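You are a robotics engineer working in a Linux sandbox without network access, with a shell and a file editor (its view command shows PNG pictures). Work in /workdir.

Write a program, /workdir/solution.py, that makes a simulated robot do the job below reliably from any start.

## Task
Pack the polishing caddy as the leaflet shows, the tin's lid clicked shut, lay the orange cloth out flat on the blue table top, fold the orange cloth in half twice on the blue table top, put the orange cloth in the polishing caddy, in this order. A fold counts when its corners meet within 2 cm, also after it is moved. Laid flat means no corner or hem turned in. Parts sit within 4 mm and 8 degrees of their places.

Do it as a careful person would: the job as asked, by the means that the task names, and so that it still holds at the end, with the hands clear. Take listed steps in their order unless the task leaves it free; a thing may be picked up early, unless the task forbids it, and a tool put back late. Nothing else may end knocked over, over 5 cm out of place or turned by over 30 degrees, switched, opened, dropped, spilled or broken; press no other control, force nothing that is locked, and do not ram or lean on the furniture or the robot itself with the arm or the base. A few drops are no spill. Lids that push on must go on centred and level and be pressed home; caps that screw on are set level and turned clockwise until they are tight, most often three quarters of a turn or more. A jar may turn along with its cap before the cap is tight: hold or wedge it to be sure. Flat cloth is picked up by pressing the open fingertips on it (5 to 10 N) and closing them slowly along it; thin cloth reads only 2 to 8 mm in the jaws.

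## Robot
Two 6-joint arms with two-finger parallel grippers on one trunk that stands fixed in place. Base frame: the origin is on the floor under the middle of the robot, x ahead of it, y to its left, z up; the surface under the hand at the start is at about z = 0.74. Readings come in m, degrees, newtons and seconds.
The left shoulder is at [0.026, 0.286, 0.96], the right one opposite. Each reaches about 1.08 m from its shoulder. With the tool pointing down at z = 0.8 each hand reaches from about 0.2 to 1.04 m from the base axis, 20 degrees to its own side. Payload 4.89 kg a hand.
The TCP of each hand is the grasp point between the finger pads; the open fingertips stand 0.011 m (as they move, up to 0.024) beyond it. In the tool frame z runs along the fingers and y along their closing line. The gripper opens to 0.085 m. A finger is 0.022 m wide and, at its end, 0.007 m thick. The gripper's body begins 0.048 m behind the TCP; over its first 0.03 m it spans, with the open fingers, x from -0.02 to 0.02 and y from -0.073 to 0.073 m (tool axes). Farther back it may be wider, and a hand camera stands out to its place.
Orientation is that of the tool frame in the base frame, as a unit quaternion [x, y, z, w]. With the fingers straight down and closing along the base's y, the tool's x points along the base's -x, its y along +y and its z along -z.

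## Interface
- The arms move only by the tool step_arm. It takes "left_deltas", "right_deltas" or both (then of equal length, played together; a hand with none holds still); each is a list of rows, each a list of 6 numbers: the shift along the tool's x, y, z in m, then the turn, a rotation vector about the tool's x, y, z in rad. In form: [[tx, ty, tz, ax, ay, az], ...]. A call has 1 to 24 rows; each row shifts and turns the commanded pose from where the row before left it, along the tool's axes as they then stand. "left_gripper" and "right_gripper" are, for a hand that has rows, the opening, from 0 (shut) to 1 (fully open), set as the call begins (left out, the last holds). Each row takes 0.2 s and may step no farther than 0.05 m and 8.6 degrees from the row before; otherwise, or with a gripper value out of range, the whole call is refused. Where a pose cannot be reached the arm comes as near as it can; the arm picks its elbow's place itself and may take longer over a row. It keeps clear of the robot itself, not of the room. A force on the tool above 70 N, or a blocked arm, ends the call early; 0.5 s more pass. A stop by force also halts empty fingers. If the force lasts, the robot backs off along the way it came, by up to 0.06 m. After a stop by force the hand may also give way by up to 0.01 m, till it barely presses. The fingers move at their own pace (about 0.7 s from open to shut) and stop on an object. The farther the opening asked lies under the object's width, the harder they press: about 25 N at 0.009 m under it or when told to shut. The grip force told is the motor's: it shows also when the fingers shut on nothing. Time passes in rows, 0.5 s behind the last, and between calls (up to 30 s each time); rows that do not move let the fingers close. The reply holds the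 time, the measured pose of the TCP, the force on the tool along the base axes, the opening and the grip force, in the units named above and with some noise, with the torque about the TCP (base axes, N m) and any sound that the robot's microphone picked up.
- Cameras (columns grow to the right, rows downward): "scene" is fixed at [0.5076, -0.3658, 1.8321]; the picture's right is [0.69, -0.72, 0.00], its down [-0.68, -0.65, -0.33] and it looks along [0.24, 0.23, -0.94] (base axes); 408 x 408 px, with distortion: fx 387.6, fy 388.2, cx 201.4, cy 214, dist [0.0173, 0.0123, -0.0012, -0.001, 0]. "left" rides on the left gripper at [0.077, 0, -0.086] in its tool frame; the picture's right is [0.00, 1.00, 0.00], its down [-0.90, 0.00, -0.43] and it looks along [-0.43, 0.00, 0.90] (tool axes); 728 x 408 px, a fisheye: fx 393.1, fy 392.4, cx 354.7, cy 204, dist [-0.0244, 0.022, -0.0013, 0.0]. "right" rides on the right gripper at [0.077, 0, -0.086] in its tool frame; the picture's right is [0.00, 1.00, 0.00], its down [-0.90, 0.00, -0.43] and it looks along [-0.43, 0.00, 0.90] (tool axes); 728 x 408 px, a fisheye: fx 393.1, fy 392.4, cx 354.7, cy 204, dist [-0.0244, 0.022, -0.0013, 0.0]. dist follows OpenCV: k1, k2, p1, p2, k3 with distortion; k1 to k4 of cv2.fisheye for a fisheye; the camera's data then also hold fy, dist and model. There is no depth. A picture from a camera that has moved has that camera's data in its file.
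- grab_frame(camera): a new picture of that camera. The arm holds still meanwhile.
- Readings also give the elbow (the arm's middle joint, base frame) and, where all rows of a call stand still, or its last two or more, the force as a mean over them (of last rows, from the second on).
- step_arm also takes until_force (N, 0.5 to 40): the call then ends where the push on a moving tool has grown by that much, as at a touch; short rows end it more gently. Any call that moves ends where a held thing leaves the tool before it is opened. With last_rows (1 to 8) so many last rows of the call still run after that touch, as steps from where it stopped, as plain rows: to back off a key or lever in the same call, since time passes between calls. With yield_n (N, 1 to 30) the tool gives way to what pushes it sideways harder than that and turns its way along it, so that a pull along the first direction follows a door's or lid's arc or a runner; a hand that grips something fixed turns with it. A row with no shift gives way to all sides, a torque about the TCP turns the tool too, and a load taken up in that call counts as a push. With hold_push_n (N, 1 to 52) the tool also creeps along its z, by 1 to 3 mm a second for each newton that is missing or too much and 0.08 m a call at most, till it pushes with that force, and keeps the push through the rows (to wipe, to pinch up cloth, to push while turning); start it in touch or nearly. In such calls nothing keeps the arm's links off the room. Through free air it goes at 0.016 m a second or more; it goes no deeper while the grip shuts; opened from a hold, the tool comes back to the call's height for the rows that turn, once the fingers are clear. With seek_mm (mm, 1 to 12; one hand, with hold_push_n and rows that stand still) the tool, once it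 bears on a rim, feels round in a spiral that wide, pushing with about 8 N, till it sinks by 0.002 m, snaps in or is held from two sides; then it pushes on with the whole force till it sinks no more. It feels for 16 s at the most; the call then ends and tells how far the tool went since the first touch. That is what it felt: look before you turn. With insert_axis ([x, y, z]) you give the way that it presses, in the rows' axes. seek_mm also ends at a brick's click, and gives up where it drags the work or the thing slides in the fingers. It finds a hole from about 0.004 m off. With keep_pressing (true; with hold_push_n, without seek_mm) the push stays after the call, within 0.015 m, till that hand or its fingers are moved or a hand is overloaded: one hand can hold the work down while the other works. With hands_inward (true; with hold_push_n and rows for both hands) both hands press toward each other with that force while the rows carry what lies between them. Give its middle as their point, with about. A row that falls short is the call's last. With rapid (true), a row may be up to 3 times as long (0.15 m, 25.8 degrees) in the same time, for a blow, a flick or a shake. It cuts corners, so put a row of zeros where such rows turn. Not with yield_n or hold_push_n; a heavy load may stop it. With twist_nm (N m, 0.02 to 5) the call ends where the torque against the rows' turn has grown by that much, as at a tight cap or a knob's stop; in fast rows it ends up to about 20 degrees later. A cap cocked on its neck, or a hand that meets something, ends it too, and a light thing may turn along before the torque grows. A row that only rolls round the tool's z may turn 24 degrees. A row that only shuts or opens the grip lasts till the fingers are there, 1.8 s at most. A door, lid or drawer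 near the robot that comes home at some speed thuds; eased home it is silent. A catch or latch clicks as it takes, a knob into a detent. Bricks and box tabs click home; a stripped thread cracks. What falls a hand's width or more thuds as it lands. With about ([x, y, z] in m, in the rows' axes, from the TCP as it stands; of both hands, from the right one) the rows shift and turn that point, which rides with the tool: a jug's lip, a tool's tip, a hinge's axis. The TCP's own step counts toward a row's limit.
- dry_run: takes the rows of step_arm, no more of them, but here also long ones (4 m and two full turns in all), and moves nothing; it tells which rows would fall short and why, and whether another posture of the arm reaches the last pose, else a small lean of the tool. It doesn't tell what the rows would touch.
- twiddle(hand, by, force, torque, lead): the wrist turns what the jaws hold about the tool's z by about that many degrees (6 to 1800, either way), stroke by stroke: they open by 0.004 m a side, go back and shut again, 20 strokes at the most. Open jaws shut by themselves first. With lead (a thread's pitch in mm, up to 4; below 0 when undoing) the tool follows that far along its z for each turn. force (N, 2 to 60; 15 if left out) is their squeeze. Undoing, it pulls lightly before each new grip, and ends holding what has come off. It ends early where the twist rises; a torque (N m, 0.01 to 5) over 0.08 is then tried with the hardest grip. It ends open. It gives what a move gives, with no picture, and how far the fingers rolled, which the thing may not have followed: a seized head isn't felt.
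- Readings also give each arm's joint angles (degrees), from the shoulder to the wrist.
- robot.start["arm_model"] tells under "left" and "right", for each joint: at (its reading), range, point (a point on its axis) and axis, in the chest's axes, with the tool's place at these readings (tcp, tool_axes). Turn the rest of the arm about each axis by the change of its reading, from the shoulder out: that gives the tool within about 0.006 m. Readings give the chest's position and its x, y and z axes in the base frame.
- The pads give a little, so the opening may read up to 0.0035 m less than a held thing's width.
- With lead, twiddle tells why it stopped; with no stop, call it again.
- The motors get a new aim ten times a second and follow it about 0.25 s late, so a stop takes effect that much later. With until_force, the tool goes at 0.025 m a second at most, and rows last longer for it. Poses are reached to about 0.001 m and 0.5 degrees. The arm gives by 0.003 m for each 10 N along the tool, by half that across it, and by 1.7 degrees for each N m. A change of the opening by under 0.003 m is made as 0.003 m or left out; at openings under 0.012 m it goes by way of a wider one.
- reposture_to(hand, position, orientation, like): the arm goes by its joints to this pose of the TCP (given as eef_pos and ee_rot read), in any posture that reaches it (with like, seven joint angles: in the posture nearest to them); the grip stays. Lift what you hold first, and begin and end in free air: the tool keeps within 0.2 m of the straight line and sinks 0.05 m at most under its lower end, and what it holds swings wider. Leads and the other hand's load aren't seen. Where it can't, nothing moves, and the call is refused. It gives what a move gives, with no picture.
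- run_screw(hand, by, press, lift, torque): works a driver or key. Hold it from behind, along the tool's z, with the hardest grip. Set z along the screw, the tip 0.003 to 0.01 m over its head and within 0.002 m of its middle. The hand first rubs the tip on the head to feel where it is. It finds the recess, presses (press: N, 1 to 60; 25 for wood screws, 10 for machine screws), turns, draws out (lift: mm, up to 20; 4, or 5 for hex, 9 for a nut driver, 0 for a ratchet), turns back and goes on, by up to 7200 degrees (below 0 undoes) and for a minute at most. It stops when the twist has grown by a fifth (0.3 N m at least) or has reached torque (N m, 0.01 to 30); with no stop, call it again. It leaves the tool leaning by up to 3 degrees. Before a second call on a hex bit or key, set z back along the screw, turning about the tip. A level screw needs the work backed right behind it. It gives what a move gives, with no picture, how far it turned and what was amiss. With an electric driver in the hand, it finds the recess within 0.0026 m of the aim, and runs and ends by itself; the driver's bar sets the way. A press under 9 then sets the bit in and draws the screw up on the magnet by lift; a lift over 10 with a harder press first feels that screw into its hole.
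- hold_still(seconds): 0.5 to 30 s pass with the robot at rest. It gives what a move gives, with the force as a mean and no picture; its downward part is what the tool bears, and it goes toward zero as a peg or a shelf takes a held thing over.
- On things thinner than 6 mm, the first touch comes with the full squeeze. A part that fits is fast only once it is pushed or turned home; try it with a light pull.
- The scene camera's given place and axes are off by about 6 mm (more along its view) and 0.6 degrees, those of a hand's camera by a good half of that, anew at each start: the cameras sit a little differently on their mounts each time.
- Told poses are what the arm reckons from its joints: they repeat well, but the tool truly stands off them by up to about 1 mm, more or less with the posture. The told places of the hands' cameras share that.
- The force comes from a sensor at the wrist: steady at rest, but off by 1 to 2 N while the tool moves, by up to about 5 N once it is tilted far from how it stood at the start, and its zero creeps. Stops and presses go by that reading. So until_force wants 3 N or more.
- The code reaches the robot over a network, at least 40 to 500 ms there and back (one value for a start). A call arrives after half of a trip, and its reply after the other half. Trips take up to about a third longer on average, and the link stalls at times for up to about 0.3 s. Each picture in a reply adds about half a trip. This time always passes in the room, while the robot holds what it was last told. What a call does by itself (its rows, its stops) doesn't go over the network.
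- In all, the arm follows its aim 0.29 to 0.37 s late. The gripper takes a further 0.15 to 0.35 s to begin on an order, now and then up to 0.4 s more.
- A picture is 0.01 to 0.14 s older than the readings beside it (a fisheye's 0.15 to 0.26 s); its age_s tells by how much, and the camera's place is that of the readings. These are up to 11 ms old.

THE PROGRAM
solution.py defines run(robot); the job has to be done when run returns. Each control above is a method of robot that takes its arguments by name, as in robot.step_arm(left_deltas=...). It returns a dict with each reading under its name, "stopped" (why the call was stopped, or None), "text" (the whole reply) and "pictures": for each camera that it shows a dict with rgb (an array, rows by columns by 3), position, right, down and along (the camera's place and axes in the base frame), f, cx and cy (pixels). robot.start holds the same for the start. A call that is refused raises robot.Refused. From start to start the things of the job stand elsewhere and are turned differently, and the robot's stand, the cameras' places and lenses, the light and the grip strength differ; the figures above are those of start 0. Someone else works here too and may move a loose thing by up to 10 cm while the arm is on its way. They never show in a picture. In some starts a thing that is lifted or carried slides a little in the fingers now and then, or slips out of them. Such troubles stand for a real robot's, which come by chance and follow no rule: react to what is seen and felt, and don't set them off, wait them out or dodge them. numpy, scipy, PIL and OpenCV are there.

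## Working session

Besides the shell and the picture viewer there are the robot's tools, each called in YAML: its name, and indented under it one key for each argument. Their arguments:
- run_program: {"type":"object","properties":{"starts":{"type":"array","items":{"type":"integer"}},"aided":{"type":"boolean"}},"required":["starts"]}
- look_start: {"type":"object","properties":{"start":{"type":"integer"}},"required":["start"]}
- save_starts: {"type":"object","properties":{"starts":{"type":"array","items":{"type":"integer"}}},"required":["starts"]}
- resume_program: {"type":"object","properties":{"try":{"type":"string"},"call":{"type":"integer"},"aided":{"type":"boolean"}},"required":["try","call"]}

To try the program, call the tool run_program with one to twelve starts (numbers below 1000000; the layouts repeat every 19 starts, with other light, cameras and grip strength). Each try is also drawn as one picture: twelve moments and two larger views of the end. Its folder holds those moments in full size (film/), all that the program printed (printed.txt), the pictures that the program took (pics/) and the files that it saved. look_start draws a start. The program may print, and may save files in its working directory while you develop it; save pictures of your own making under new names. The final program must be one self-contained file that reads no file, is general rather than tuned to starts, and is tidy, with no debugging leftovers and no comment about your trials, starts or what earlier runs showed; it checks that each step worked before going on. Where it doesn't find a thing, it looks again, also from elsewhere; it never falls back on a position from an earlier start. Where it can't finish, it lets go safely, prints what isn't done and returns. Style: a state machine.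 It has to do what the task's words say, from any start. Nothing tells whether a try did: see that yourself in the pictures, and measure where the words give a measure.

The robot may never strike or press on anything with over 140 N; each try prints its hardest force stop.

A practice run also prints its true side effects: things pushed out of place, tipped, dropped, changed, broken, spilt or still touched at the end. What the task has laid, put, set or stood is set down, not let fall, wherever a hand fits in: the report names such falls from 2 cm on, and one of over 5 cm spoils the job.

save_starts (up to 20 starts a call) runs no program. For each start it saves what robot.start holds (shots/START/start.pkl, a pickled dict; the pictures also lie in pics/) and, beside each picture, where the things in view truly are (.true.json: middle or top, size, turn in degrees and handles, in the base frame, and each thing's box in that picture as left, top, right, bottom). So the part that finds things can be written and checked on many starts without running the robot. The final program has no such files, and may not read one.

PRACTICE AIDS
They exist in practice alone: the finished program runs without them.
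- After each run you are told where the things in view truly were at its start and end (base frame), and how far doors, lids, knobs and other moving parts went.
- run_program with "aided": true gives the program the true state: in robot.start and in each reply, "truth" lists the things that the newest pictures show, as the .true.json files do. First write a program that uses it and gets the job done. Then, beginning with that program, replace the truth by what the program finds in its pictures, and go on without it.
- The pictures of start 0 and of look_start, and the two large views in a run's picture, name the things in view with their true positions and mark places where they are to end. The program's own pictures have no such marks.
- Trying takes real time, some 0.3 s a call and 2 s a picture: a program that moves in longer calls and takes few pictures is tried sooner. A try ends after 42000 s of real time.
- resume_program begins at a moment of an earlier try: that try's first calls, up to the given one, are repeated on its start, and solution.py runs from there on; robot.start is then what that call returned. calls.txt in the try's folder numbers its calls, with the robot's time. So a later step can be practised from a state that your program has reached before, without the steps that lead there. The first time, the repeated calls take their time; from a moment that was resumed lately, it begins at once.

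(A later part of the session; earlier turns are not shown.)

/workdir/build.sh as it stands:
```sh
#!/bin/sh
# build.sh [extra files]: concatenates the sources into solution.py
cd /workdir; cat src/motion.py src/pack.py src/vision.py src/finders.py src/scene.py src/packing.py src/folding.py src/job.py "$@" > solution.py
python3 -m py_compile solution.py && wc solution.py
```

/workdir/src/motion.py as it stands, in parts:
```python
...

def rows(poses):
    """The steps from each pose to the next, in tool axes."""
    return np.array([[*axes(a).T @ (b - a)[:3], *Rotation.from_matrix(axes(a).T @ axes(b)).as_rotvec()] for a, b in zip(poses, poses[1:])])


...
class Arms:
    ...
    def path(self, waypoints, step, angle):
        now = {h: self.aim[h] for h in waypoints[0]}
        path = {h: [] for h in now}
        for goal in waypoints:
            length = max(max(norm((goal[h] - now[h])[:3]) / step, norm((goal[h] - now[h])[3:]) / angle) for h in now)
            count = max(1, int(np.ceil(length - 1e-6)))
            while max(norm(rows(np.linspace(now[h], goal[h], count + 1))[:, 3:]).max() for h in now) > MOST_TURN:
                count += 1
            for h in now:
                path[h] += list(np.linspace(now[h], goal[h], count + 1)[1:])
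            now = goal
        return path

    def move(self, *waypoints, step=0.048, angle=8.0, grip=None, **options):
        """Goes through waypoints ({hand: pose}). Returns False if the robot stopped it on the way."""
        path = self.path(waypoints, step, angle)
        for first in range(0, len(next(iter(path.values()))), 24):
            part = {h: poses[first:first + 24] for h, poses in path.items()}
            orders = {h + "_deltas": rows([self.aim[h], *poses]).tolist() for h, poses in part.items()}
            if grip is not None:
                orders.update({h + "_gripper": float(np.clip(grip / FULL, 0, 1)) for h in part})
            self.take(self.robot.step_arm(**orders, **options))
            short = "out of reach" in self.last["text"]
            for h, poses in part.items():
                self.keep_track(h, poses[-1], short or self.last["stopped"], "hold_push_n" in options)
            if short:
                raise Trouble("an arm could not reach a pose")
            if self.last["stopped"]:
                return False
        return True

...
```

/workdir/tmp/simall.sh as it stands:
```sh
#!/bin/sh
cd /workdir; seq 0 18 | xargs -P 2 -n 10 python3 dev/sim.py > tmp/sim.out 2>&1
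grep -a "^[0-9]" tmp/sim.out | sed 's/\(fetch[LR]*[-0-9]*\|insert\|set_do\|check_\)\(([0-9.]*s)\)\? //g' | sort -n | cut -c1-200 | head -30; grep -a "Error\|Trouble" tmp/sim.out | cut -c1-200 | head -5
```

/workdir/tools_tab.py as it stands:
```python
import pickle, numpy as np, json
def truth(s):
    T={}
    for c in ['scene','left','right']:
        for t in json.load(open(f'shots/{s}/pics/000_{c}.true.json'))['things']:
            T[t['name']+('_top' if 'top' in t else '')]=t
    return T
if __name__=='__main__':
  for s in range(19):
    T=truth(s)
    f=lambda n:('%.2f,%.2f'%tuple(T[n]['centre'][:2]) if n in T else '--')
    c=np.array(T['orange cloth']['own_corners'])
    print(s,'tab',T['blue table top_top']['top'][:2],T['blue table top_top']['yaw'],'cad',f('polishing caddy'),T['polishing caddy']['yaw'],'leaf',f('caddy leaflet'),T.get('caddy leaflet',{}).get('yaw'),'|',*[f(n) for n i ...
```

```bash
cd /workdir && sed -i 's/^def rows(poses):/def deltas(poses):/; s/norm(rows(np.linspace/norm(deltas(np.linspace/; s/"_deltas": rows(\[/"_deltas": deltas([/' src/motion.py && grep -n "deltas" src/motion.py; ls runs | tail -14; cat an24.py; grep -a -h "VAR\|END" runs/041_*/log.txt | cut -c1-260
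```

```text
142:def deltas(poses):
224:            while max(norm(deltas(np.linspace(now[h], goal[h], count + 1))[:, 3:]).max() for h in now) > MOST_TURN:
236:            orders = {h + "_deltas": deltas([self.aim[h], *poses]).tolist() for h, poses in part.items()}
039_start149
040_start168
041_start111
041_start130
041_start149
041_start16
041_start168
041_start187
041_start206
041_start225
041_start35
041_start54
041_start73
041_start92
"""corner offsets in the packet's own axes (u: toward the hem end, v: toward the spine), per stage"""
import sys,re,glob,numpy as np,pickle
for run in sys.argv[1:]:
  for d in sorted(glob.glob(f'runs/{run}_start*'),key=lambda s:int(s.split('start')[1])):
    out=[]
    for tag in ('fold_again','swing_packet','end','check_all'):
        P=sorted(glob.glob(f'{d}/p*_{tag}_*.pkl'),key=lambda s:int(re.search(r'/p(\d+)_',s)[1]))
        if not P: continue
        c=pickle.load(open(P[-1],'rb'))['all']['orange cloth']; C=np.array(c['own_corners']); w=C[:,:2].mean(0)-c['centre'][:2]; a=np.arctan2(w[1],w[0])+np.pi/4
        R=np.array([[np.cos(a),-np.sin(a)],[np.sin(a),np.cos(a)]]); q=(C[:,:2]-C[3,:2])@R*1000
        out.append(f"{tag[:5]} "+' '.join(f'{n}{x:+3.0f},{y:+3.0f}' for n,(x,y) in zip('ABC',q))+f" g{1000*max(np.linalg.norm(a-b) for a in C for b in C):3.0f}")
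    print(d[5:].ljust(13),' | '.join(out))
VAR {'T': [{'B': 60, 'p': 2, 'd3': 0, 'dm': 0.04}, {'B': 60, 'p': 2.8, 'd3': 0.01}, {'B': 60, 'p': 1.5}, {'B': 60, 'p': 2}, {'B': 60, 'p': 1.5, 'd3': 0, 'dm': 0.03}]}
   END own [[903, -410, 750], [905, -411, 748], [908, -421, 748], [906, -426, 747]] open 0.28 top 0.767 gap 16
VAR {'T': [{'B': 90, 'p': 2}, {'B': 90, 'p': 1.5}, {'B': 90, 'p': 2, 'd3': 0, 'dm': 0.04}, {'B': 90, 'p': 1.5, 'hold': 0.3}, {'B': 90, 'p': 2.8, 'd3': 0.01}]}
   END own [[823, -469, 752], [842, -457, 762], [841, -447, 770], [856, -445, 773]] open 0.21 top 0.775 gap 45
VAR {'T': [{'B': 90, 'p': 1.5}, {'B': 90, 'p': 2}, {'B': 90, 'p': 1.5, 'hold': 0.3}, {'B': 90, 'p': 1.5, 'd3': 0, 'dm': 0.03}, {'B': 90, 'p': 2, 'chi': -25}]}
   END own [[881, -372, 751], [874, -355, 757], [864, -355, 774], [849, -281, 745]] open 0.25 top 0.788 gap 96
VAR {'T': [{'B': 15, 'p': 1.5}, {'B': 15, 'p': 2, 'd3': 0, 'dm': 0.04}, {'B': 15, 'p': 2, 'chi': 25}, {'B': 15, 'p': 2, 'chi': -25}, {'B': 15, 'p': 2.8, 'd3': 0.01}]}
   END own [[711, -332, 750], [712, -329, 748], [698, -340, 747], [697, -340, 745]] open 0.28 top 0.765 gap 18
VAR {'T': [{'B': 90, 'p': 1.5, 'd3': 0, 'dm': 0.03}, {'B': 90, 'p': 2.8, 'd3': 0.01}, {'B': 90, 'p': 2, 'chi': -25}, {'B': 90, 'p': 2}, {'B': 90, 'p': 1.5}]}
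   END own [[839, -285, 750], [836, -284, 749], [845, -280, 747], [849, -277, 746]] open 0.28 top 0.763 gap 15
VAR {'T': [{'B': 110, 'p': 1.5}, {'B': 110, 'p': 2}, {'B': 110, 'p': 1.5, 'd3': 0, 'dm': 0.03}, {'B': 110, 'p': 2.8, 'd3': 0.01}, {'B': 110, 'p': 2, 'chi': 25}]}
   END own [[892, -385, 758], [876, -349, 777], [872, -353, 777], [866, -324, 781]] open 0.21 top 0.781 gap 70
VAR {'T': [{'B': 110, 'p': 2}, {'B': 110, 'p': 1.5}, {'B': 110, 'p': 2, 'chi': 25}, {'B': 110, 'p': 2.8, 'd3': 0.01}, {'B': 110, 'p': 2, 'd3': 0, 'dm': 0.04}]}
   END own [[835, -287, 751], [826, -287, 749], [827, -280, 747], [857, -270, 752]] open 0.22 top 0.783 gap 35
VAR {'T': [{'B': 110, 'p': 2.8, 'd3': 0.01}, {'B': 110, 'p': 1.5, 'd3': 0, 'dm': 0.03}, {'B': 110, 'p': 1.5}, {'B': 110, 'p': 2}, {'B': 110, 'p': 2, 'd3': 0, 'dm': 0.04}]}
   END own [[844, -471, 758], [919, -402, 772], [930, -427, 770], [929, -424, 745]] open 0.25 top 0.779 gap 102
VAR {'T': [{'B': 15, 'p': 2, 'd3': 0, 'dm': 0.04}, {'B': 15, 'p': 2.8, 'd3': 0.01}, {'B': 15, 'p': 2, 'chi': -25}, {'B': 15, 'p': 1.5}, {'B': 15, 'p': 2, 'chi': 25}]}
   END own [[708, -331, 750], [704, -333, 748], [704, -334, 746], [698, -339, 745]] open 0.27 top 0.766 gap 13
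VAR {'T': [{'B': 15, 'p': 2.8, 'd3': 0.01}, {'B': 15, 'p': 2, 'chi': 25}, {'B': 15, 'p': 1.5}, {'B': 15, 'p': 2, 'd3': 0, 'dm': 0.04}, {'B': 15, 'p': 2, 'chi': -25}]}
   END own [[702, -342, 749], [698, -344, 745], [709, -334, 746], [711, -342, 745]] open 0.21 top 0.783 gap 14
VAR {'T': [{'B': 60, 'p': 2}, {'B': 60, 'p': 1.5}, {'B': 60, 'p': 2, 'd3': 0, 'dm': 0.04}, {'B': 60, 'p': 2.8, 'd3': 0.01}, {'B': 60, 'p': 2, 'chi': 25}]}
   END own [[902, -410, 751], [908, -411, 748], [915, -410, 747], [912, -418, 745]] open 0.28 top 0.763 gap 14
VAR {'T': [{'B': 60, 'p': 1.5}, {'B': 60, 'p': 2, 'd3': 0, 'dm': 0.04}, {'B': 60, 'p': 2}, {'B': 60, 'p': 2, 'chi': -25}, {'B': 60, 'p': 2.8, 'd3': 0.01}]}
   END own [[906, -414, 750], [906, -421, 749], [907, -420, 747], [906, -421, 746]] open 0.27 top 0.767 gap 8
```

```bash
cd /workdir && ./build.sh && python3 dev/sim.py 0 | cut -c1-120 && cp solution.py tmp/solution_042.py && rm -rf tmp/src_042 && cp -r src tmp/src_042
```

```text
 1788 11413 91133 solution.py
0 edge 0.51 t 417 pics 44 (np.float64(0.016), 'fetch', 'right') [] fetchR10 insert(2.0s) fetchR30 fetchR0 insert(1.0s) f
```

run_program:
  starts: [324,325,326,327,328,329,330,331,332,333,334,335]

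```text
start 324: the program ran to its end; ended at 552 s after 315 calls; force stops 0; side effects: none; picture: runs/042_start324/film.png
truly, at the start (base frame, m): polishing caddy middle [0.699, -0.376, 0.755], turned 5.0 degrees; wax tin middle [0.526, 0.289, 0.757], turned -88.0 degrees; polish bottle middle [0.538, 0.153, 0.788], turned -120.0 degrees; tire shine bottle middle [0.725, 0.394, 0.783], turned -28.0 degrees; glass cleaner bottle middle [0.89, 0.328, 0.778], turned 91.0 degrees; wax tin lid middle [0.708, 0.239, 0.746], turned -127.0 degrees; orange cloth middle [0.615, -0.025, 0.743], its own corners [[0.468, 0.075, 0.741], [0.521, -0.228, 0.747], [0.588, 0.065, 0.742], [0.772, 0.122, 0.741]], 64% lying open; polishing caddy top [0.702, -0.41, 0.744], turned 5.0 degrees
truly, at the end (base frame, m): polishing caddy middle [0.7, -0.377, 0.755], turned 5.0 degrees; wax tin middle [0.619, -0.281, 0.761], turned -22.0 degrees; polish bottle middle [0.68, -0.273, 0.792], turned -135.0 degrees; tire shine bottle middle [0.73, -0.269, 0.787], turned -58.0 degrees; glass cleaner bottle middle [0.775, -0.265, 0.782], turned 57.0 degrees; wax tin lid middle [0.619, -0.281, 0.775], turned 144.0 degrees; orange cloth middle [0.698, -0.407, 0.749], its own corners [[0.617, -0.335, 0.749], [0.611, -0.341, 0.749], [0.621, -0.334, 0.747], [0.622, -0.334, 0.745]], 27% lying open; blue table top top [0.86, -0.07, 0.74], turned -90.0 degrees; polishing caddy top [0.703, -0.411, 0.744], turned 5.0 degrees
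The job is done.

start 325: the program ran to its end; ended at 611 s after 316 calls; force stops 0; side effects: none; picture: runs/042_start325/film.png
truly, at the start (base frame, m): polishing caddy middle [0.623, -0.321, 0.755], turned 49.0 degrees; wax tin middle [0.487, 0.24, 0.757], turned -153.0 degrees; polish bottle middle [0.779, 0.235, 0.788], turned -23.0 degrees; tire shine bottle middle [0.774, 0.176, 0.783], turned 100.0 degrees; glass cleaner bottle middle [0.606, 0.449, 0.778], turned 156.0 degrees; wax tin lid middle [0.381, 0.307, 0.746], turned 125.0 degrees; orange cloth middle [0.532, 0.081, 0.743], its own corners [[0.387, 0.182, 0.741], [0.436, -0.122, 0.747], [0.506, 0.172, 0.742], [0.691, 0.225, 0.741]], 64% lying open; blue table top top [0.71, 0.03, 0.74], turned -90.0 degrees; polishing caddy top [0.649, -0.343, 0.744], turned 49.0 degrees
truly, at the end (base frame, m): polishing caddy middle [0.623, -0.321, 0.755], turned 49.0 degrees; wax tin middle [0.5, -0.305, 0.761], turned 163.0 degrees; polish bottle middle [0.536, -0.26, 0.792], turned -67.0 degrees; tire shine bottle middle [0.57, -0.222, 0.787], turned 130.0 degrees; glass cleaner bottle middle [0.6, -0.187, 0.782], turned 171.0 degrees; wax tin lid middle [0.5, -0.305, 0.775], turned 79.0 degrees; orange cloth middle [0.648, -0.342, 0.748], its own corners [[0.543, -0.356, 0.749], [0.541, -0.358, 0.747], [0.541, -0.354, 0.747], [0.543, -0.353, 0.745]], 27% lying open; blue table top top [0.71, 0.03, 0.74], turned -90.0 degrees; polishing caddy top [0.648, -0.344, 0.744], turned 49.0 degrees
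fetch failed: the wax tin lid is not in the hand
The job is done.

start 326: the program ran to its end; ended at 470 s after 267 calls; force stops 0; side effects: none; picture: runs/042_start326/film.png
truly, at the start (base frame, m): polishing caddy middle [0.593, -0.405, 0.755], turned -18.0 degrees; wax tin middle [0.592, 0.236, 0.757], turned -125.0 degrees; polish bottle middle [0.66, 0.149, 0.788], turned 153.0 degrees; tire shine bottle middle [0.724, 0.156, 0.783], turned -27.0 degrees; glass cleaner bottle middle [0.583, 0.358, 0.778], turned -3.0 degrees; wax tin lid middle [0.749, 0.343, 0.746], turned 26.0 degrees; orange cloth middle [0.582, -0.019, 0.743], its own corners [[0.437, 0.082, 0.741], [0.486, -0.221, 0.747], [0.556, 0.072, 0.742], [0.741, 0.126, 0.741]], 64% lying open; blue table top top [0.76, -0.07, 0.74], turned -90.0 degrees; polishing caddy top [0.582, -0.437, 0.744], turned -18.0 degrees
truly, at the end (base frame, m): polishing caddy middle [0.593, -0.404, 0.755], turned -18.0 degrees; wax tin middle [0.56, -0.281, 0.761], turned -64.0 degrees; polish bottle middle [0.616, -0.301, 0.792], turned 139.0 degrees; tire shine bottle middle [0.665, -0.316, 0.787], turned -41.0 degrees; glass cleaner bottle middle [0.707, -0.331, 0.782], turned -63.0 degrees; wax tin lid middle [0.56, -0.281, 0.775], turned 57.0 degrees; orange cloth middle [0.586, -0.442, 0.749], its own corners [[0.533, -0.354, 0.75], [0.532, -0.35, 0.748], [0.53, -0.345, 0.747], [0.53, -0.349, 0.745]], 28% lying open; blue table top top [0.76, -0.07, 0.74], turned -90.0 degrees; polishing caddy top [0.582, -0.436, 0.744], turned -18.0 degrees; caddy leaflet middle [0.902, -0.336, 0.873], turned -86.0 degrees
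The job is done.

start 327: the program ran to its end; ended at 642 s after 391 calls; force stops 0; side effects: none; picture: runs/042_start327/film.png
truly, at the start (base frame, m): polishing caddy middle [0.63, -0.284, 0.755], turned 142.0 degrees; wax tin middle [0.527, 0.323, 0.757], turned -117.0 degrees; polish bottle middle [0.567, 0.542, 0.788], turned -83.0 degrees; tire shine bottle middle [0.745, 0.13, 0.783], turned -78.0 degrees; glass cleaner bottle middle [0.505, 0.425, 0.778], turned -67.0 degrees; wax tin lid middle [0.742, 0.356, 0.746], turned -139.0 degrees; orange cloth middle [0.488, 0.151, 0.743], its own corners [[0.342, 0.252, 0.741], [0.392, -0.051, 0.747], [0.462, 0.242, 0.742], [0.647, 0.297, 0.741]], 64% lying open; blue table top top [0.71, 0.08, 0.74], turned -90.0 degrees; polishing caddy top [0.651, -0.257, 0.744], turned 142.0 degrees
truly, at the end (base frame, m): polishing caddy middle [0.63, -0.284, 0.755], turned 142.0 degrees; wax tin middle [0.622, -0.409, 0.761], turned -103.0 degrees; polish bottle middle [0.573, -0.373, 0.792], turned -101.0 degrees; tire shine bottle middle [0.532, -0.341, 0.787], turned -94.0 degrees; glass cleaner bottle middle [0.497, -0.314, 0.782], turned -112.0 degrees; wax tin lid middle [0.622, -0.409, 0.775], turned -124.0 degrees; orange cloth middle [0.658, -0.256, 0.748], its own corners [[0.629, -0.155, 0.749], [0.625, -0.154, 0.748], [0.626, -0.151, 0.746], [0.63, -0.152, 0.745]], 28% lying open; blue table top top [0.71, 0.08, 0.74], turned -90.0 degrees; polishing caddy top [0.651, -0.257, 0.744], turned 142.0 degrees
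insert failed: stopped in row 6 (right hand): the held thing left the tool; the commanded pose is now the measured one
insert failed: stopped in row 10 (right hand): the held thing left the tool; the commanded pose is now the measured one
The job is done.

start 328: the program ran to its end; ended at 524 s after 273 calls; force stops 0; side effects: none; picture: runs/042_start328/film.png
truly, at the start (base frame, m): polishing caddy middle [0.564, -0.453, 0.755], turned 170.0 degrees; wax tin middle [0.753, 0.336, 0.757], turned 64.0 degrees; polish bottle middle [0.593, 0.206, 0.788], turned -119.0 degrees; tire shine bottle middle [0.58, 0.375, 0.783], turned 3.0 degrees; glass cleaner bottle middle [0.614, 0.322, 0.778], turned -44.0 degrees; wax tin lid middle [0.416, 0.161, 0.746], turned -5.0 degrees; orange cloth middle [0.522, -0.012, 0.743], its own corners [[0.38, 0.095, 0.741], [0.417, -0.21, 0.747], [0.5, 0.079, 0.742], [0.686, 0.126, 0.741]], 64% lying open; blue table top top [0.76, -0.07, 0.74], turned -90.0 degrees; polishing caddy top [0.57, -0.419, 0.744], turned 170.0 degrees; caddy leaflet middle [0.857, -0.389, 0.873], turned -82.0 degrees
truly, at the end (base frame, m): polishing caddy middle [0.564, -0.451, 0.755], turned 170.0 degrees; wax tin middle [0.614, -0.565, 0.761], turned 93.0 degrees; polish bottle middle [0.557, -0.556, 0.792], turned -134.0 degrees; tire shine bottle middle [0.505, -0.547, 0.787], turned -72.0 degrees; glass cleaner bottle middle [0.462, -0.541, 0.782], turned -44.0 degrees; wax tin lid middle [0.614, -0.565, 0.775], turned 10.0 degrees; orange cloth middle [0.576, -0.415, 0.748], its own corners [[0.504, -0.34, 0.75], [0.5, -0.339, 0.748], [0.501, -0.336, 0.747], [0.504, -0.337, 0.745]], 27% lying open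; blue table top top [0.76, -0.07, 0.74], turned -90.0 degrees; polishing caddy top [0.569, -0.418, 0.744], turned 170.0 degrees; caddy leaflet middle [0.857, -0.389, 0.873], turned -82.0 degrees
The job is done.

start 329: the program ran to its end; ended at 459 s after 271 calls; force stops 0; side effects: none; picture: runs/042_start329/film.png
truly, at the start (base frame, m): polishing caddy middle [0.648, -0.296, 0.755], turned 157.0 degrees; wax tin middle [0.66, 0.492, 0.757], turned -57.0 degrees; polish bottle middle [0.444, 0.236, 0.788], turned -131.0 degrees; tire shine bottle middle [0.419, 0.472, 0.783], turned -104.0 degrees; glass cleaner bottle middle [0.453, 0.312, 0.778], turned -75.0 degrees; wax tin lid middle [0.592, 0.376, 0.746], turned -62.0 degrees; orange cloth middle [0.532, 0.081, 0.743], its own corners [[0.387, 0.182, 0.741], [0.436, -0.122, 0.747], [0.506, 0.172, 0.742], [0.691, 0.225, 0.741]], 64% lying open; blue table top top [0.71, 0.03, 0.74], turned -90.0 degrees; polishing caddy top [0.661, -0.265, 0.744], turned 157.0 degrees; caddy leaflet middle [0.951, -0.158, 0.873], turned -83.0 degrees
truly, at the end (base frame, m): polishing caddy middle [0.648, -0.296, 0.755], turned 157.0 degrees; wax tin middle [0.675, -0.419, 0.761], turned -27.0 degrees; polish bottle middle [0.618, -0.396, 0.792], turned -172.0 degrees; tire shine bottle middle [0.571, -0.378, 0.787], turned -134.0 degrees; glass cleaner bottle middle [0.529, -0.361, 0.782], turned -75.0 degrees; wax tin lid middle [0.675, -0.419, 0.775], turned -47.0 degrees; orange cloth middle [0.667, -0.262, 0.748], its own corners [[0.609, -0.172, 0.749], [0.608, -0.171, 0.748], [0.606, -0.172, 0.746], [0.612, -0.172, 0.745]], 27% lying open; blue table top top [0.71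, 0.03, 0.74], turned -90.0 degrees; polishing caddy top [0.661, -0.265, 0.744], turned 157.0 degrees
The job is done.

start 330: the program ran to its end; ended at 596 s after 289 calls; force stops 0; side effects: none; picture: runs/042_start330/film.png
truly, at the start (base frame, m): polishing caddy middle [0.816, -0.272, 0.755], turned 93.0 degrees; wax tin middle [0.689, 0.354, 0.757], turned 40.0 degrees; polish bottle middle [0.654, 0.226, 0.788], turned -63.0 degrees; tire shine bottle middle [0.58, 0.271, 0.783], turned -178.0 degrees; glass cleaner bottle middle [0.825, 0.342, 0.778], turned 75.0 degrees; wax tin lid middle [1.017, 0.191, 0.746], turned 154.0 degrees; orange cloth middle [0.732, 0.031, 0.743], its own corners [[0.586, 0.132, 0.741], [0.636, -0.171, 0.747], [0.706, 0.122, 0.742], [0.891, 0.176, 0.741]], 64% lying open; blue table top top [0.91, -0.02, 0.74], turned -90.0 degrees; polishing caddy top [0.85, -0.27, 0.744], turned 93.0 degrees
truly, at the end (base frame, m): polishing caddy middle [0.817, -0.272, 0.755], turned 93.0 degrees; wax tin middle [0.718, -0.348, 0.761], turned 27.0 degrees; polish bottle middle [0.714, -0.288, 0.792], turned -3.0 degrees; tire shine bottle middle [0.71, -0.237, 0.787], turned -118.0 degrees; glass cleaner bottle middle [0.707, -0.192, 0.782], turned -46.0 degrees; wax tin lid middle [0.718, -0.348, 0.775], turned 139.0 degrees; orange cloth middle [0.853, -0.273, 0.749], its own corners [[0.896, -0.18, 0.75], [0.898, -0.177, 0.748], [0.902, -0.173, 0.747], [0.903, -0.177, 0.745]], 28% lying open; blue table top top [0.91, -0.02, 0.74], turned -90.0 degrees; polishing caddy top [0.851, -0.27, 0.744], turned 93.0 degrees
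The job is done.

start 331: the program ran to its end; ended at 451 s after 250 calls; force stops 0; side effects: none; picture: runs/042_start331/film.png
truly, at the start (base frame, m): polishing caddy middle [0.796, -0.262, 0.755], turned 1.0 degrees; wax tin middle [0.662, 0.201, 0.757], turned 36.0 degrees; polish bottle middle [0.769, 0.218, 0.788], turned -45.0 degrees; tire shine bottle middle [0.548, 0.161, 0.783], turned -10.0 degrees; glass cleaner bottle middle [0.553, 0.285, 0.778], turned -72.0 degrees; wax tin lid middle [0.601, 0.42, 0.746], turned -1.0 degrees; orange cloth middle [0.732, 0.031, 0.743], its own corners [[0.586, 0.132, 0.741], [0.636, -0.171, 0.747], [0.706, 0.122, 0.742], [0.891, 0.176, 0.741]], 64% lying open; blue table top top [0.91, -0.02, 0.74], turned -90.0 degrees; polishing caddy top [0.797, -0.296, 0.744], turned 1.0 degrees
truly, at the end (base frame, m): polishing caddy middle [0.797, -0.262, 0.755], turned 1.0 degrees; wax tin middle [0.727, -0.158, 0.761], turned 98.0 degrees; polish bottle middle [0.785, -0.156, 0.792], turned -60.0 degrees; tire shine bottle middle [0.836, -0.156, 0.787], turned -16.0 degrees; glass cleaner bottle middle [0.881, -0.157, 0.782], turned -80.0 degrees; wax tin lid middle [0.727, -0.158, 0.775], turned 44.0 degrees; orange cloth middle [0.796, -0.291, 0.748], its own corners [[0.718, -0.221, 0.75], [0.715, -0.221, 0.748], [0.713, -0.219, 0.747], [0.716, -0.218, 0.745]], 27% lying open; blue table top top [0.91, -0.02, 0.74], turned -90.0 degrees; polishing caddy top [0.797, -0.296, 0.744], turned 1.0 degrees
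The job is done.

start 332: the program ran to its end; ended at 553 s after 311 calls; force stops 0; side effects: none; picture: runs/042_start332/film.png
truly, at the start (base frame, m): polishing caddy middle [0.6, -0.446, 0.755], turned -173.0 degrees; wax tin middle [0.56, 0.21, 0.757], turned 1.0 degrees; polish bottle middle [0.868, 0.261, 0.788], turned 35.0 degrees; tire shine bottle middle [0.704, 0.2, 0.783], turned -23.0 degrees; glass cleaner bottle middle [0.751, 0.263, 0.778], turned -99.0 degrees; wax tin lid middle [0.574, 0.411, 0.746], turned -154.0 degrees; orange cloth middle [0.609, 0.028, 0.743], its own corners [[0.465, 0.131, 0.741], [0.511, -0.173, 0.747], [0.585, 0.119, 0.742], [0.77, 0.171, 0.741]], 64% lying open; blue table top top [0.76, -0.07, 0.74], turned -90.0 degrees; polishing caddy top [0.596, -0.412, 0.744], turned -173.0 degrees; caddy leaflet middle [0.938, -0.329, 0.873], turned -98.0 degrees
truly, at the end (base frame, m): polishing caddy middle [0.601, -0.446, 0.755], turned -173.0 degrees; wax tin middle [0.685, -0.54, 0.761], turned 57.0 degrees; polish bottle middle [0.625, -0.548, 0.792], turned 6.0 degrees; tire shine bottle middle [0.574, -0.555, 0.787], turned 4.0 degrees; glass cleaner bottle middle [0.528, -0.561, 0.782], turned -98.0 degrees; wax tin lid middle [0.685, -0.54, 0.775], turned -98.0 degrees; orange cloth middle [0.6, -0.404, 0.748], its own corners [[0.504, -0.348, 0.749], [0.502, -0.353, 0.748], [0.508, -0.352, 0.747], [0.511, -0.351, 0.745]], 27% lying open; blue table top top [0.76, -0.07, 0.74], turned -90.0 degrees; polishing caddy top [0.596, -0.412, 0.744], turned -173.0 degrees
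insert failed: stopped in row 22 (right hand): the held thing left the tool; the commanded pose is now the measured one
The job is done.

start 333: the program ran to its end; ended at 541 s after 272 calls; force stops 0; side effects: none; picture: runs/042_start333/film.png
truly, at the start (base frame, m): polishing caddy middle [0.772, -0.531, 0.755], turned 123.0 degrees; wax tin middle [0.735, 0.108, 0.757], turned -112.0 degrees; polish bottle middle [0.917, 0.057, 0.788], turned 28.0 degrees; tire shine bottle middle [0.804, 0.313, 0.783], turned -164.0 degrees; glass cleaner bottle middle [0.849, 0.127, 0.778], turned -73.0 degrees; wax tin lid middle [0.584, 0.25, 0.746], turned -138.0 degrees; orange cloth middle [0.682, -0.069, 0.743], its own corners [[0.537, 0.032, 0.741], [0.586, -0.272, 0.747], [0.656, 0.022, 0.742], [0.841, 0.075, 0.741]], 64% lying open; blue table top top [0.86, -0.12, 0.74], turned -90.0 degrees; polishing caddy top [0.801, -0.513, 0.744], turned 123.0 degrees
truly, at the end (base frame, m): polishing caddy middle [0.772, -0.531, 0.755], turned 123.0 degrees; wax tin middle [0.723, -0.647, 0.761], turned -112.0 degrees; polish bottle middle [0.69, -0.598, 0.792], turned 58.0 degrees; tire shine bottle middle [0.662, -0.553, 0.787], turned 121.0 degrees; glass cleaner bottle middle [0.637, -0.516, 0.782], turned -117.0 degrees; wax tin lid middle [0.723, -0.647, 0.775], turned -123.0 degrees; orange cloth middle [0.804, -0.508, 0.749], its own corners [[0.815, -0.404, 0.75], [0.815, -0.403, 0.748], [0.818, -0.399, 0.747], [0.82, -0.402, 0.745]], 28% lying open; blue table top top [0.86, -0.12, 0.74], turned -90.0 degrees; polishing caddy top [0.801, -0.513, 0.744], turned 123.0 degrees
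The job is done.

start 334: the program ran to its end; ended at 523 s after 326 calls; force stops 0; side effects: none; picture: runs/042_start334/film.png
truly, at the start (base frame, m): polishing caddy middle [0.805, -0.268, 0.755], turned 99.0 degrees; wax tin middle [0.939, 0.28, 0.757], turned -146.0 degrees; polish bottle middle [0.794, 0.336, 0.788], turned 120.0 degrees; tire shine bottle middle [0.783, 0.418, 0.783], turned 79.0 degrees; glass cleaner bottle middle [0.586, 0.298, 0.778], turned 29.0 degrees; wax tin lid middle [0.951, 0.423, 0.746], turned -61.0 degrees; orange cloth middle [0.732, 0.131, 0.743], its own corners [[0.587, 0.232, 0.741], [0.636, -0.072, 0.747], [0.706, 0.222, 0.742], [0.891, 0.275, 0.741]], 64% lying open; blue table top top [0.91, 0.08, 0.74], turned -90.0 degrees; polishing caddy top [0.838, -0.262, 0.744], turned 99.0 degrees
truly, at the end (base frame, m): polishing caddy middle [0.806, -0.267, 0.755], turned 100.0 degrees; wax tin middle [0.716, -0.354, 0.761], turned -177.0 degrees; polish bottle middle [0.706, -0.295, 0.792], turned 15.0 degrees; tire shine bottle middle [0.698, -0.245, 0.787], turned -11.0 degrees; glass cleaner bottle middle [0.688, -0.2, 0.782], turned 72.0 degrees; wax tin lid middle [0.716, -0.354, 0.775], turned -76.0 degrees; orange cloth middle [0.848, -0.262, 0.749], its own corners [[0.89, -0.167, 0.75], [0.891, -0.161, 0.749], [0.897, -0.17, 0.747], [0.898, -0.171, 0.745]], 27% lying open; blue table top top [0.91, 0.08, 0.74], turned -90.0 degrees; polishing caddy top [0.84, -0.262, 0.744], turned 100.0 degrees
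The job is done.

start 335: the program ran to its end; ended at 450 s after 270 calls; force stops 0; side effects: none; picture: runs/042_start335/film.png
truly, at the start (base frame, m): polishing caddy middle [0.69, -0.299, 0.755], turned -76.0 degrees; wax tin middle [0.715, 0.409, 0.757], turned 61.0 degrees; polish bottle middle [0.701, 0.301, 0.788], turned 92.0 degrees; tire shine bottle middle [0.624, 0.32, 0.783], turned 17.0 degrees; glass cleaner bottle middle [0.58, 0.41, 0.778], turned -56.0 degrees; wax tin lid middle [0.528, 0.316, 0.746], turned 9.0 degrees; orange cloth middle [0.632, 0.081, 0.743], its own corners [[0.487, 0.182, 0.741], [0.536, -0.122, 0.747], [0.606, 0.172, 0.742], [0.791, 0.225, 0.741]], 64% lying open; blue table top top [0.81, 0.03, 0.74], turned -90.0 degrees; polishing caddy top [0.657, -0.307, 0.744], turned -76.0 degrees
truly, at the end (base frame, m): polishing caddy middle [0.69, -0.299, 0.755], turned -76.0 degrees; wax tin middle [0.777, -0.206, 0.761], turned 46.0 degrees; polish bottle middle [0.789, -0.263, 0.792], turned 47.0 degrees; tire shine bottle middle [0.802, -0.313, 0.787], turned 63.0 degrees; glass cleaner bottle middle [0.812, -0.358, 0.782], turned -11.0 degrees; wax tin lid middle [0.777, -0.206, 0.775], turned 9.0 degrees; orange cloth middle [0.65, -0.307, 0.749], its own corners [[0.591, -0.395, 0.75], [0.596, -0.407, 0.745], [0.593, -0.393, 0.747], [0.596, -0.39, 0.745]], 27% lying open; blue table top top [0.81, 0.03, 0.74], turned -90.0 degrees; polishing caddy top [0.657, -0.307, 0.744], turned -76.0 degrees
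The job is done.
```

```bash
cd /workdir && cat tmp/chk38.py && cat tmp/ovu.py && cmp solution.py tmp/solution_042.py && echo same; ls runs/042_start324
```

```text
import numpy as np
from itertools import combinations
D = {
312: ([0.796,-0.263],1,[[0.726,-0.158],[0.784,-0.157],[0.836,-0.158],[0.88,-0.157]],[[0.711,-0.231,0.75],[0.711,-0.228,0.748],[0.716,-0.22,0.747],[0.722,-0.222,0.745]],[0.78,-0.3]),
313: ([0.6,-0.445],-173,[[0.684,-0.539],[0.625,-0.549],[0.573,-0.556],[0.529,-0.561]],[[0.514,-0.342,0.748],[0.501,-0.347,0.745],[0.519,-0.34,0.746],[0.523,-0.347,0.745]],[0.586,-0.407]),
314: ([0.773,-0.531],123,[[0.725,-0.647],[0.692,-0.598],[0.662,-0.556],[0.637,-0.517]],[[0.809,-0.41,0.749],[0.808,-0.407,0.748],[0.812,-0.411,0.746],[0.806,-0.419,0.745]],[0.801,-0.509]),
315: ([0.806,-0.267],100,[[0.716,-0.354],[0.704,-0.295],[0.696,-0.243],[0.687,-0.199]],[[0.902,-0.178,0.747],[0.898,-0.171,0.745],[0.912,-0.185,0.746],[0.903,-0.189,0.746]],[0.845,-0.254]),
316: ([0.69,-0.298],-76,[[0.776,-0.205],[0.789,-0.262],[0.802,-0.312],[0.812,-0.358]],[[0.608,-0.4,0.749],[0.607,-0.401,0.747],[0.605,-0.4,0.747],[0.607,-0.4,0.745]],[0.662,-0.309]),
317: ([0.762,-0.334],-9,[[0.71,-0.219],[0.77,-0.229],[0.818,-0.237],[0.865,-0.245]],[[0.701,-0.277,0.75],[0.702,-0.275,0.748],[0.704,-0.278,0.746],[0.706,-0.279,0.745]],[0.747,-0.368]),
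318: ([0.635,-0.522],-17,[[0.598,-0.4],[0.655,-0.419],[0.705,-0.432],[0.747,-0.446]],[[0.573,-0.462,0.75],[0.568,-0.459,0.748],[0.573,-0.454,0.747],[0.565,-0.453,0.745]],[0.615,-0.552]),
319: ([0.714,-0.299],-33,[[0.714,-0.173],[0.763,-0.207],[0.805,-0.234],[0.845,-0.259]],[[0.667,-0.218,0.748],[0.67,-0.216,0.746],[0.677,-0.221,0.746],[0.683,-0.221,0.745]],[0.684,-0.318]),
320: ([0.79,-0.352],21,[[0.688,-0.281],[0.742,-0.257],[0.791,-0.239],[0.832,-0.223]],[[0.7,-0.33,0.75],[0.694,-0.334,0.749],[0.703,-0.335,0.747],[0.704,-0.336,0.745]],[0.79,-0.39]),
321: ([0.7,-0.491],167,[[0.745,-0.608],[0.685,-0.594],[0.635,-0.582],[0.591,-0.573]],[[0.652,-0.377,0.75],[0.646,-0.378,0.747],[0.644,-0.37,0.745],[0.63,-0.386,0.745]],[0.706,-0.459]),
322: ([0.671,-0.4],-25,[[0.651,-0.274],[0.706,-0.3],[0.752,-0.321],[0.794,-0.341]],[[0.627,-0.323,0.75],[0.62,-0.319,0.749],[0.623,-0.327,0.747],[0.624,-0.327,0.745]],[0.652,-0.427]),
323: ([0.775,-0.425],73,[[0.656,-0.461],[0.671,-0.404],[0.687,-0.356],[0.7,-0.312]],[[0.897,-0.368,0.75],[0.897,-0.365,0.748],[0.899,-0.368,0.747],[0.9,-0.37,0.746]],[0.808,-0.423]),
}
W = np.array([[-.07,.1055],[-.01,.1055],[.041,.1055],[.0865,.1055]])
for s,(c,yaw,parts,cor,mid) in D.items():
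    a=np.radians(yaw); R=np.array([[np.cos(a),-np.sin(a)],[np.sin(a),np.cos(a)]])
    loc=(np.array(parts)-c)@R
    cor=np.array(cor)
    g={f"{i}{j}":float(round(1000*np.linalg.norm(cor[i]-cor[j]),1)) for i,j in combinations(range(4),2)}
    print(s,"wells",np.round(1000*np.linalg.norm(loc-W,axis=1),1),"max gap",max(g.values()),g,"cloth mid",np.round(1000*((np.array(mid)-c)@R-[0,-.035])),"corner",np.round(1000*((cor[:,:2].mean(0)-c)@R-[0,-.035])))
"""rectified end pictures of an unaided run: ovu.py RUN CHK [which]"""
import sys,glob,json,cv2,numpy as np,types,io,contextlib
S=types.ModuleType('S'); exec(''.join(open(f'/workdir/src/{f}.py').read() for f in 'motion pack vision finders'.split()),S.__dict__)
G={}
with contextlib.redirect_stdout(io.StringIO()): exec(open(sys.argv[2]).read(),G)
def load(p):
    d=json.load(open(p[:-4]+'.json')); d['rgb']=cv2.imread(p)[...,::-1]; return S.View(d)
def rect(v,m,label,cor=(),px=.00055,half=.125,yaw=0):
    n=int(2*half/px); u=np.linspace(-half,half,n); R=S.turn(yaw)
    g=np.stack([*np.meshgrid(u,-u),np.zeros((n,n))],-1)@R.T+[m[0],m[1],.747]
    im=np.ascontiguousarray((v.sample(v.rgb,g)*255).clip(0,255).astype(np.uint8)[...,::-1])
    for k,C in zip('ABCD',cor):
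        q=(np.array(C)-[m[0],m[1],.747])@R; p=(int((q[0]+half)/px),int((half-q[1])/px)); cv2.circle(im,p,2,(255,0,0),-1); cv2.putText(im,k,(p[0]+4,p[1]),0,.4,(255,255,255),1)
    cv2.line(im,(n-60,n-10),(n-60+int(.02/px),n-10),(255,255,255),2); cv2.putText(im,label,(4,n-6),0,.5,(0,255,255),1); return im
ims=[]
for s,(c,yaw,parts,cor,mid) in G['D'].items():
    P=sorted(glob.glob(f'/workdir/runs/{sys.argv[1]}_start{s}/pics/*.png'))
    if len(sys.argv)>3:
        p=[p for p in P if 'left' in p][int(sys.argv[3])]; v=load(p); k=S.find_cloth([v],v.on_plane(np.array([[354.,150.]]),.74)[0]); ims.append(rect(v,k.corners.mean(0),f'{s} '+p[-12:-4])); continue
    p=[p for p in P if 'right' in p][-1]; d=np.mean(cor,0)[:2]-mid
    ims.append(rect(load(p),mid,f'{s}',cor,yaw=yaw+90*round((S.heading(d)-yaw+135)/90)))
cv2.imwrite('/workdir/tmp/m.png',np.vstack([np.hstack(ims[i:i+4]) for i in range(0,len(ims),4)]))
same
calls.txt
film
film.png
pics
printed.txt
solution.py
```

```bash
cd /workdir && python3 - <<'EOF'
s=open('tmp/chk38.py').read()
a=s.index('312:'); b=s.index('}\nW')
D='''324: ([0.7,-0.377],5,[[0.619,-0.281],[0.68,-0.273],[0.73,-0.269],[0.775,-0.265]],[[0.617,-0.335,0.749],[0.611,-0.341,0.749],[0.621,-0.334,0.747],[0.622,-0.334,0.745]],[0.698,-0.407]),
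325: ([0.623,-0.321],49,[[0.5,-0.305],[0.536,-0.26],[0.57,-0.222],[0.6,-0.187]],[[0.543,-0.356,0.749],[0.541,-0.358,0.747],[0.541,-0.354,0.747],[0.543,-0.353,0.745]],[0.648,-0.342]),
326: ([0.593,-0.404],-18,[[0.56,-0.281],[0.616,-0.301],[0.665,-0.316],[0.707,-0.331]],[[0.533,-0.354,0.75],[0.532,-0.35,0.748],[0.53,-0.345,0.747],[0.53,-0.349,0.745]],[0.586,-0.442]),
327: ([0.63,-0.284],142,[[0.622,-0.409],[0.573,-0.373],[0.532,-0.341],[0.497,-0.314]],[[0.629,-0.155,0.749],[0.625,-0.154,0.748],[0.626,-0.151,0.746],[0.63,-0.152,0.745]],[0.658,-0.256]),
328: ([0.564,-0.451],170,[[0.614,-0.565],[0.557,-0.556],[0.505,-0.547],[0.462,-0.541]],[[0.504,-0.34,0.75],[0.5,-0.339,0.748],[0.501,-0.336,0.747],[0.504,-0.337,0.745]],[0.576,-0.415]),
329: ([0.648,-0.296],157,[[0.675,-0.419],[0.618,-0.396],[0.571,-0.378],[0.529,-0.361]],[[0.609,-0.172,0.749],[0.608,-0.171,0.748],[0.606,-0.172,0.746],[0.612,-0.172,0.745]],[0.667,-0.262]),
330: ([0.817,-0.272],93,[[0.718,-0.348],[0.714,-0.288],[0.71,-0.237],[0.707,-0.192]],[[0.896,-0.18,0.75],[0.898,-0.177,0.748],[0.902,-0.173,0.747],[0.903,-0.177,0.745]],[0.853,-0.273]),
331: ([0.797,-0.262],1,[[0.727,-0.158],[0.785,-0.156],[0.836,-0.156],[0.881,-0.157]],[[0.718,-0.221,0.75],[0.715,-0.221,0.748],[0.713,-0.219,0.747],[0.716,-0.218,0.745]],[0.796,-0.291]),
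332: ([0.601,-0.446],-173,[[0.685,-0.54],[0.625,-0.548],[0.574,-0.555],[0.528,-0.561]],[[0.504,-0.348,0.749],[0.502,-0.353,0.748],[0.508,-0.352,0.747],[0.511,-0.351,0.745]],[0.6,-0.404]),
333: ([0.772,-0.531],123,[[0.723,-0.647],[0.69,-0.598],[0.662,-0.553],[0.637,-0.516]],[[0.815,-0.404,0.75],[0.815,-0.403,0.748],[0.818,-0.399,0.747],[0.82,-0.402,0.745]],[0.804,-0.508]),
334: ([0.806,-0.267],100,[[0.716,-0.354],[0.706,-0.295],[0.698,-0.245],[0.688,-0.2]],[[0.89,-0.167,0.75],[0.891,-0.161,0.749],[0.897,-0.17,0.747],[0.898,-0.171,0.745]],[0.848,-0.262]),
335: ([0.69,-0.299],-76,[[0.777,-0.206],[0.789,-0.263],[0.802,-0.313],[0.812,-0.358]],[[0.591,-0.395,0.75],[0.596,-0.407,0.745],[0.593,-0.393,0.747],[0.596,-0.39,0.745]],[0.65,-0.307]),
'''
open('tmp/chk42.py','w').write(s[:a]+D+s[b:])
EOF
python3 tmp/chk42.py; python3 tmp/ovu.py 042 tmp/chk42.py
```

```text
324 wells [3.6 0.9 1.8 2.1] max gap 13.6 {'01': 8.5, '02': 4.6, '03': 6.5, '12': 12.4, '13': 13.6, '23': 2.2} cloth mid [-5.  5.] corner [-78.  83.]
325 wells [2.6 1.1 1.2 0.5] max gap 5.7 {'01': 3.5, '02': 3.5, '03': 5.0, '12': 4.0, '13': 5.7, '23': 3.0} cloth mid [1. 2.] corner [-79.  74.]
326 wells [1.4 0.4 0.5 1.1] max gap 9.9 {'01': 4.6, '02': 9.9, '03': 7.7, '12': 5.5, '13': 3.7, '23': 4.5} cloth mid [ 5. -3.] corner [-76.  68.]
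327 wells [2.2 0.3 1.2 0.2] max gap 6.2 {'01': 4.2, '02': 5.8, '03': 5.1, '12': 3.7, '13': 6.2, '23': 4.2} cloth mid [-5. -4.] corner [ 83. -67.]
328 wells [2.1 1.6 0.8 1.9] max gap 5.8 {'01': 4.6, '02': 5.8, '03': 5.8, '12': 3.3, '13': 5.4, '23': 3.7} cloth mid [-6. -3.] corner [ 80. -66.]
329 wells [4.1 2.3 2.2 2.5] max gap 6.1 {'01': 1.7, '02': 4.2, '03': 5.0, '12': 3.0, '13': 5.1, '23': 6.1} cloth mid [-4. -4.] corner [ 85. -64.]
330 wells [2.8 1.9 0.7 0.9] max gap 9.7 {'01': 4.1, '02': 9.7, '03': 9.1, '12': 5.7, '13': 5.8, '23': 4.6} cloth mid [-3. -1.] corner [ 91. -53.]
331 wells [1.8 0.7 0.3 2.1] max gap 6.2 {'01': 3.6, '02': 6.2, '03': 6.2, '12': 3.0, '13': 4.4, '23': 3.7} cloth mid [-2.  6.] corner [-81.  79.]
332 wells [2.7 1.9 1.1 0.3] max gap 9.7 {'01': 5.5, '02': 6.0, '03': 8.6, '12': 6.2, '13': 9.7, '23': 3.7} cloth mid [-4. -7.] corner [ 82. -71.]
333 wells [1.4 1.5 1.3 0.6] max gap 7.3 {'01': 2.2, '02': 6.6, '03': 7.3, '12': 5.1, '13': 5.9, '23': 4.1} cloth mid [ 2. -4.] corner [ 84. -73.]
334 wells [1.8 2.2 3.  0.9] max gap 12.8 {'01': 6.2, '02': 8.2, '03': 10.2, '12': 11.0, '13': 12.8, '23': 2.4} cloth mid [-2. -7.] corner [ 83. -69.]
335 wells [1.6 1.2 0.4 1.4] max gap 17.0 {'01': 13.9, '02': 4.1, '03': 8.7, '12': 14.5, '13': 17.0, '23': 4.7} cloth mid [-2. -6.] corner [ 71. -82.]
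```

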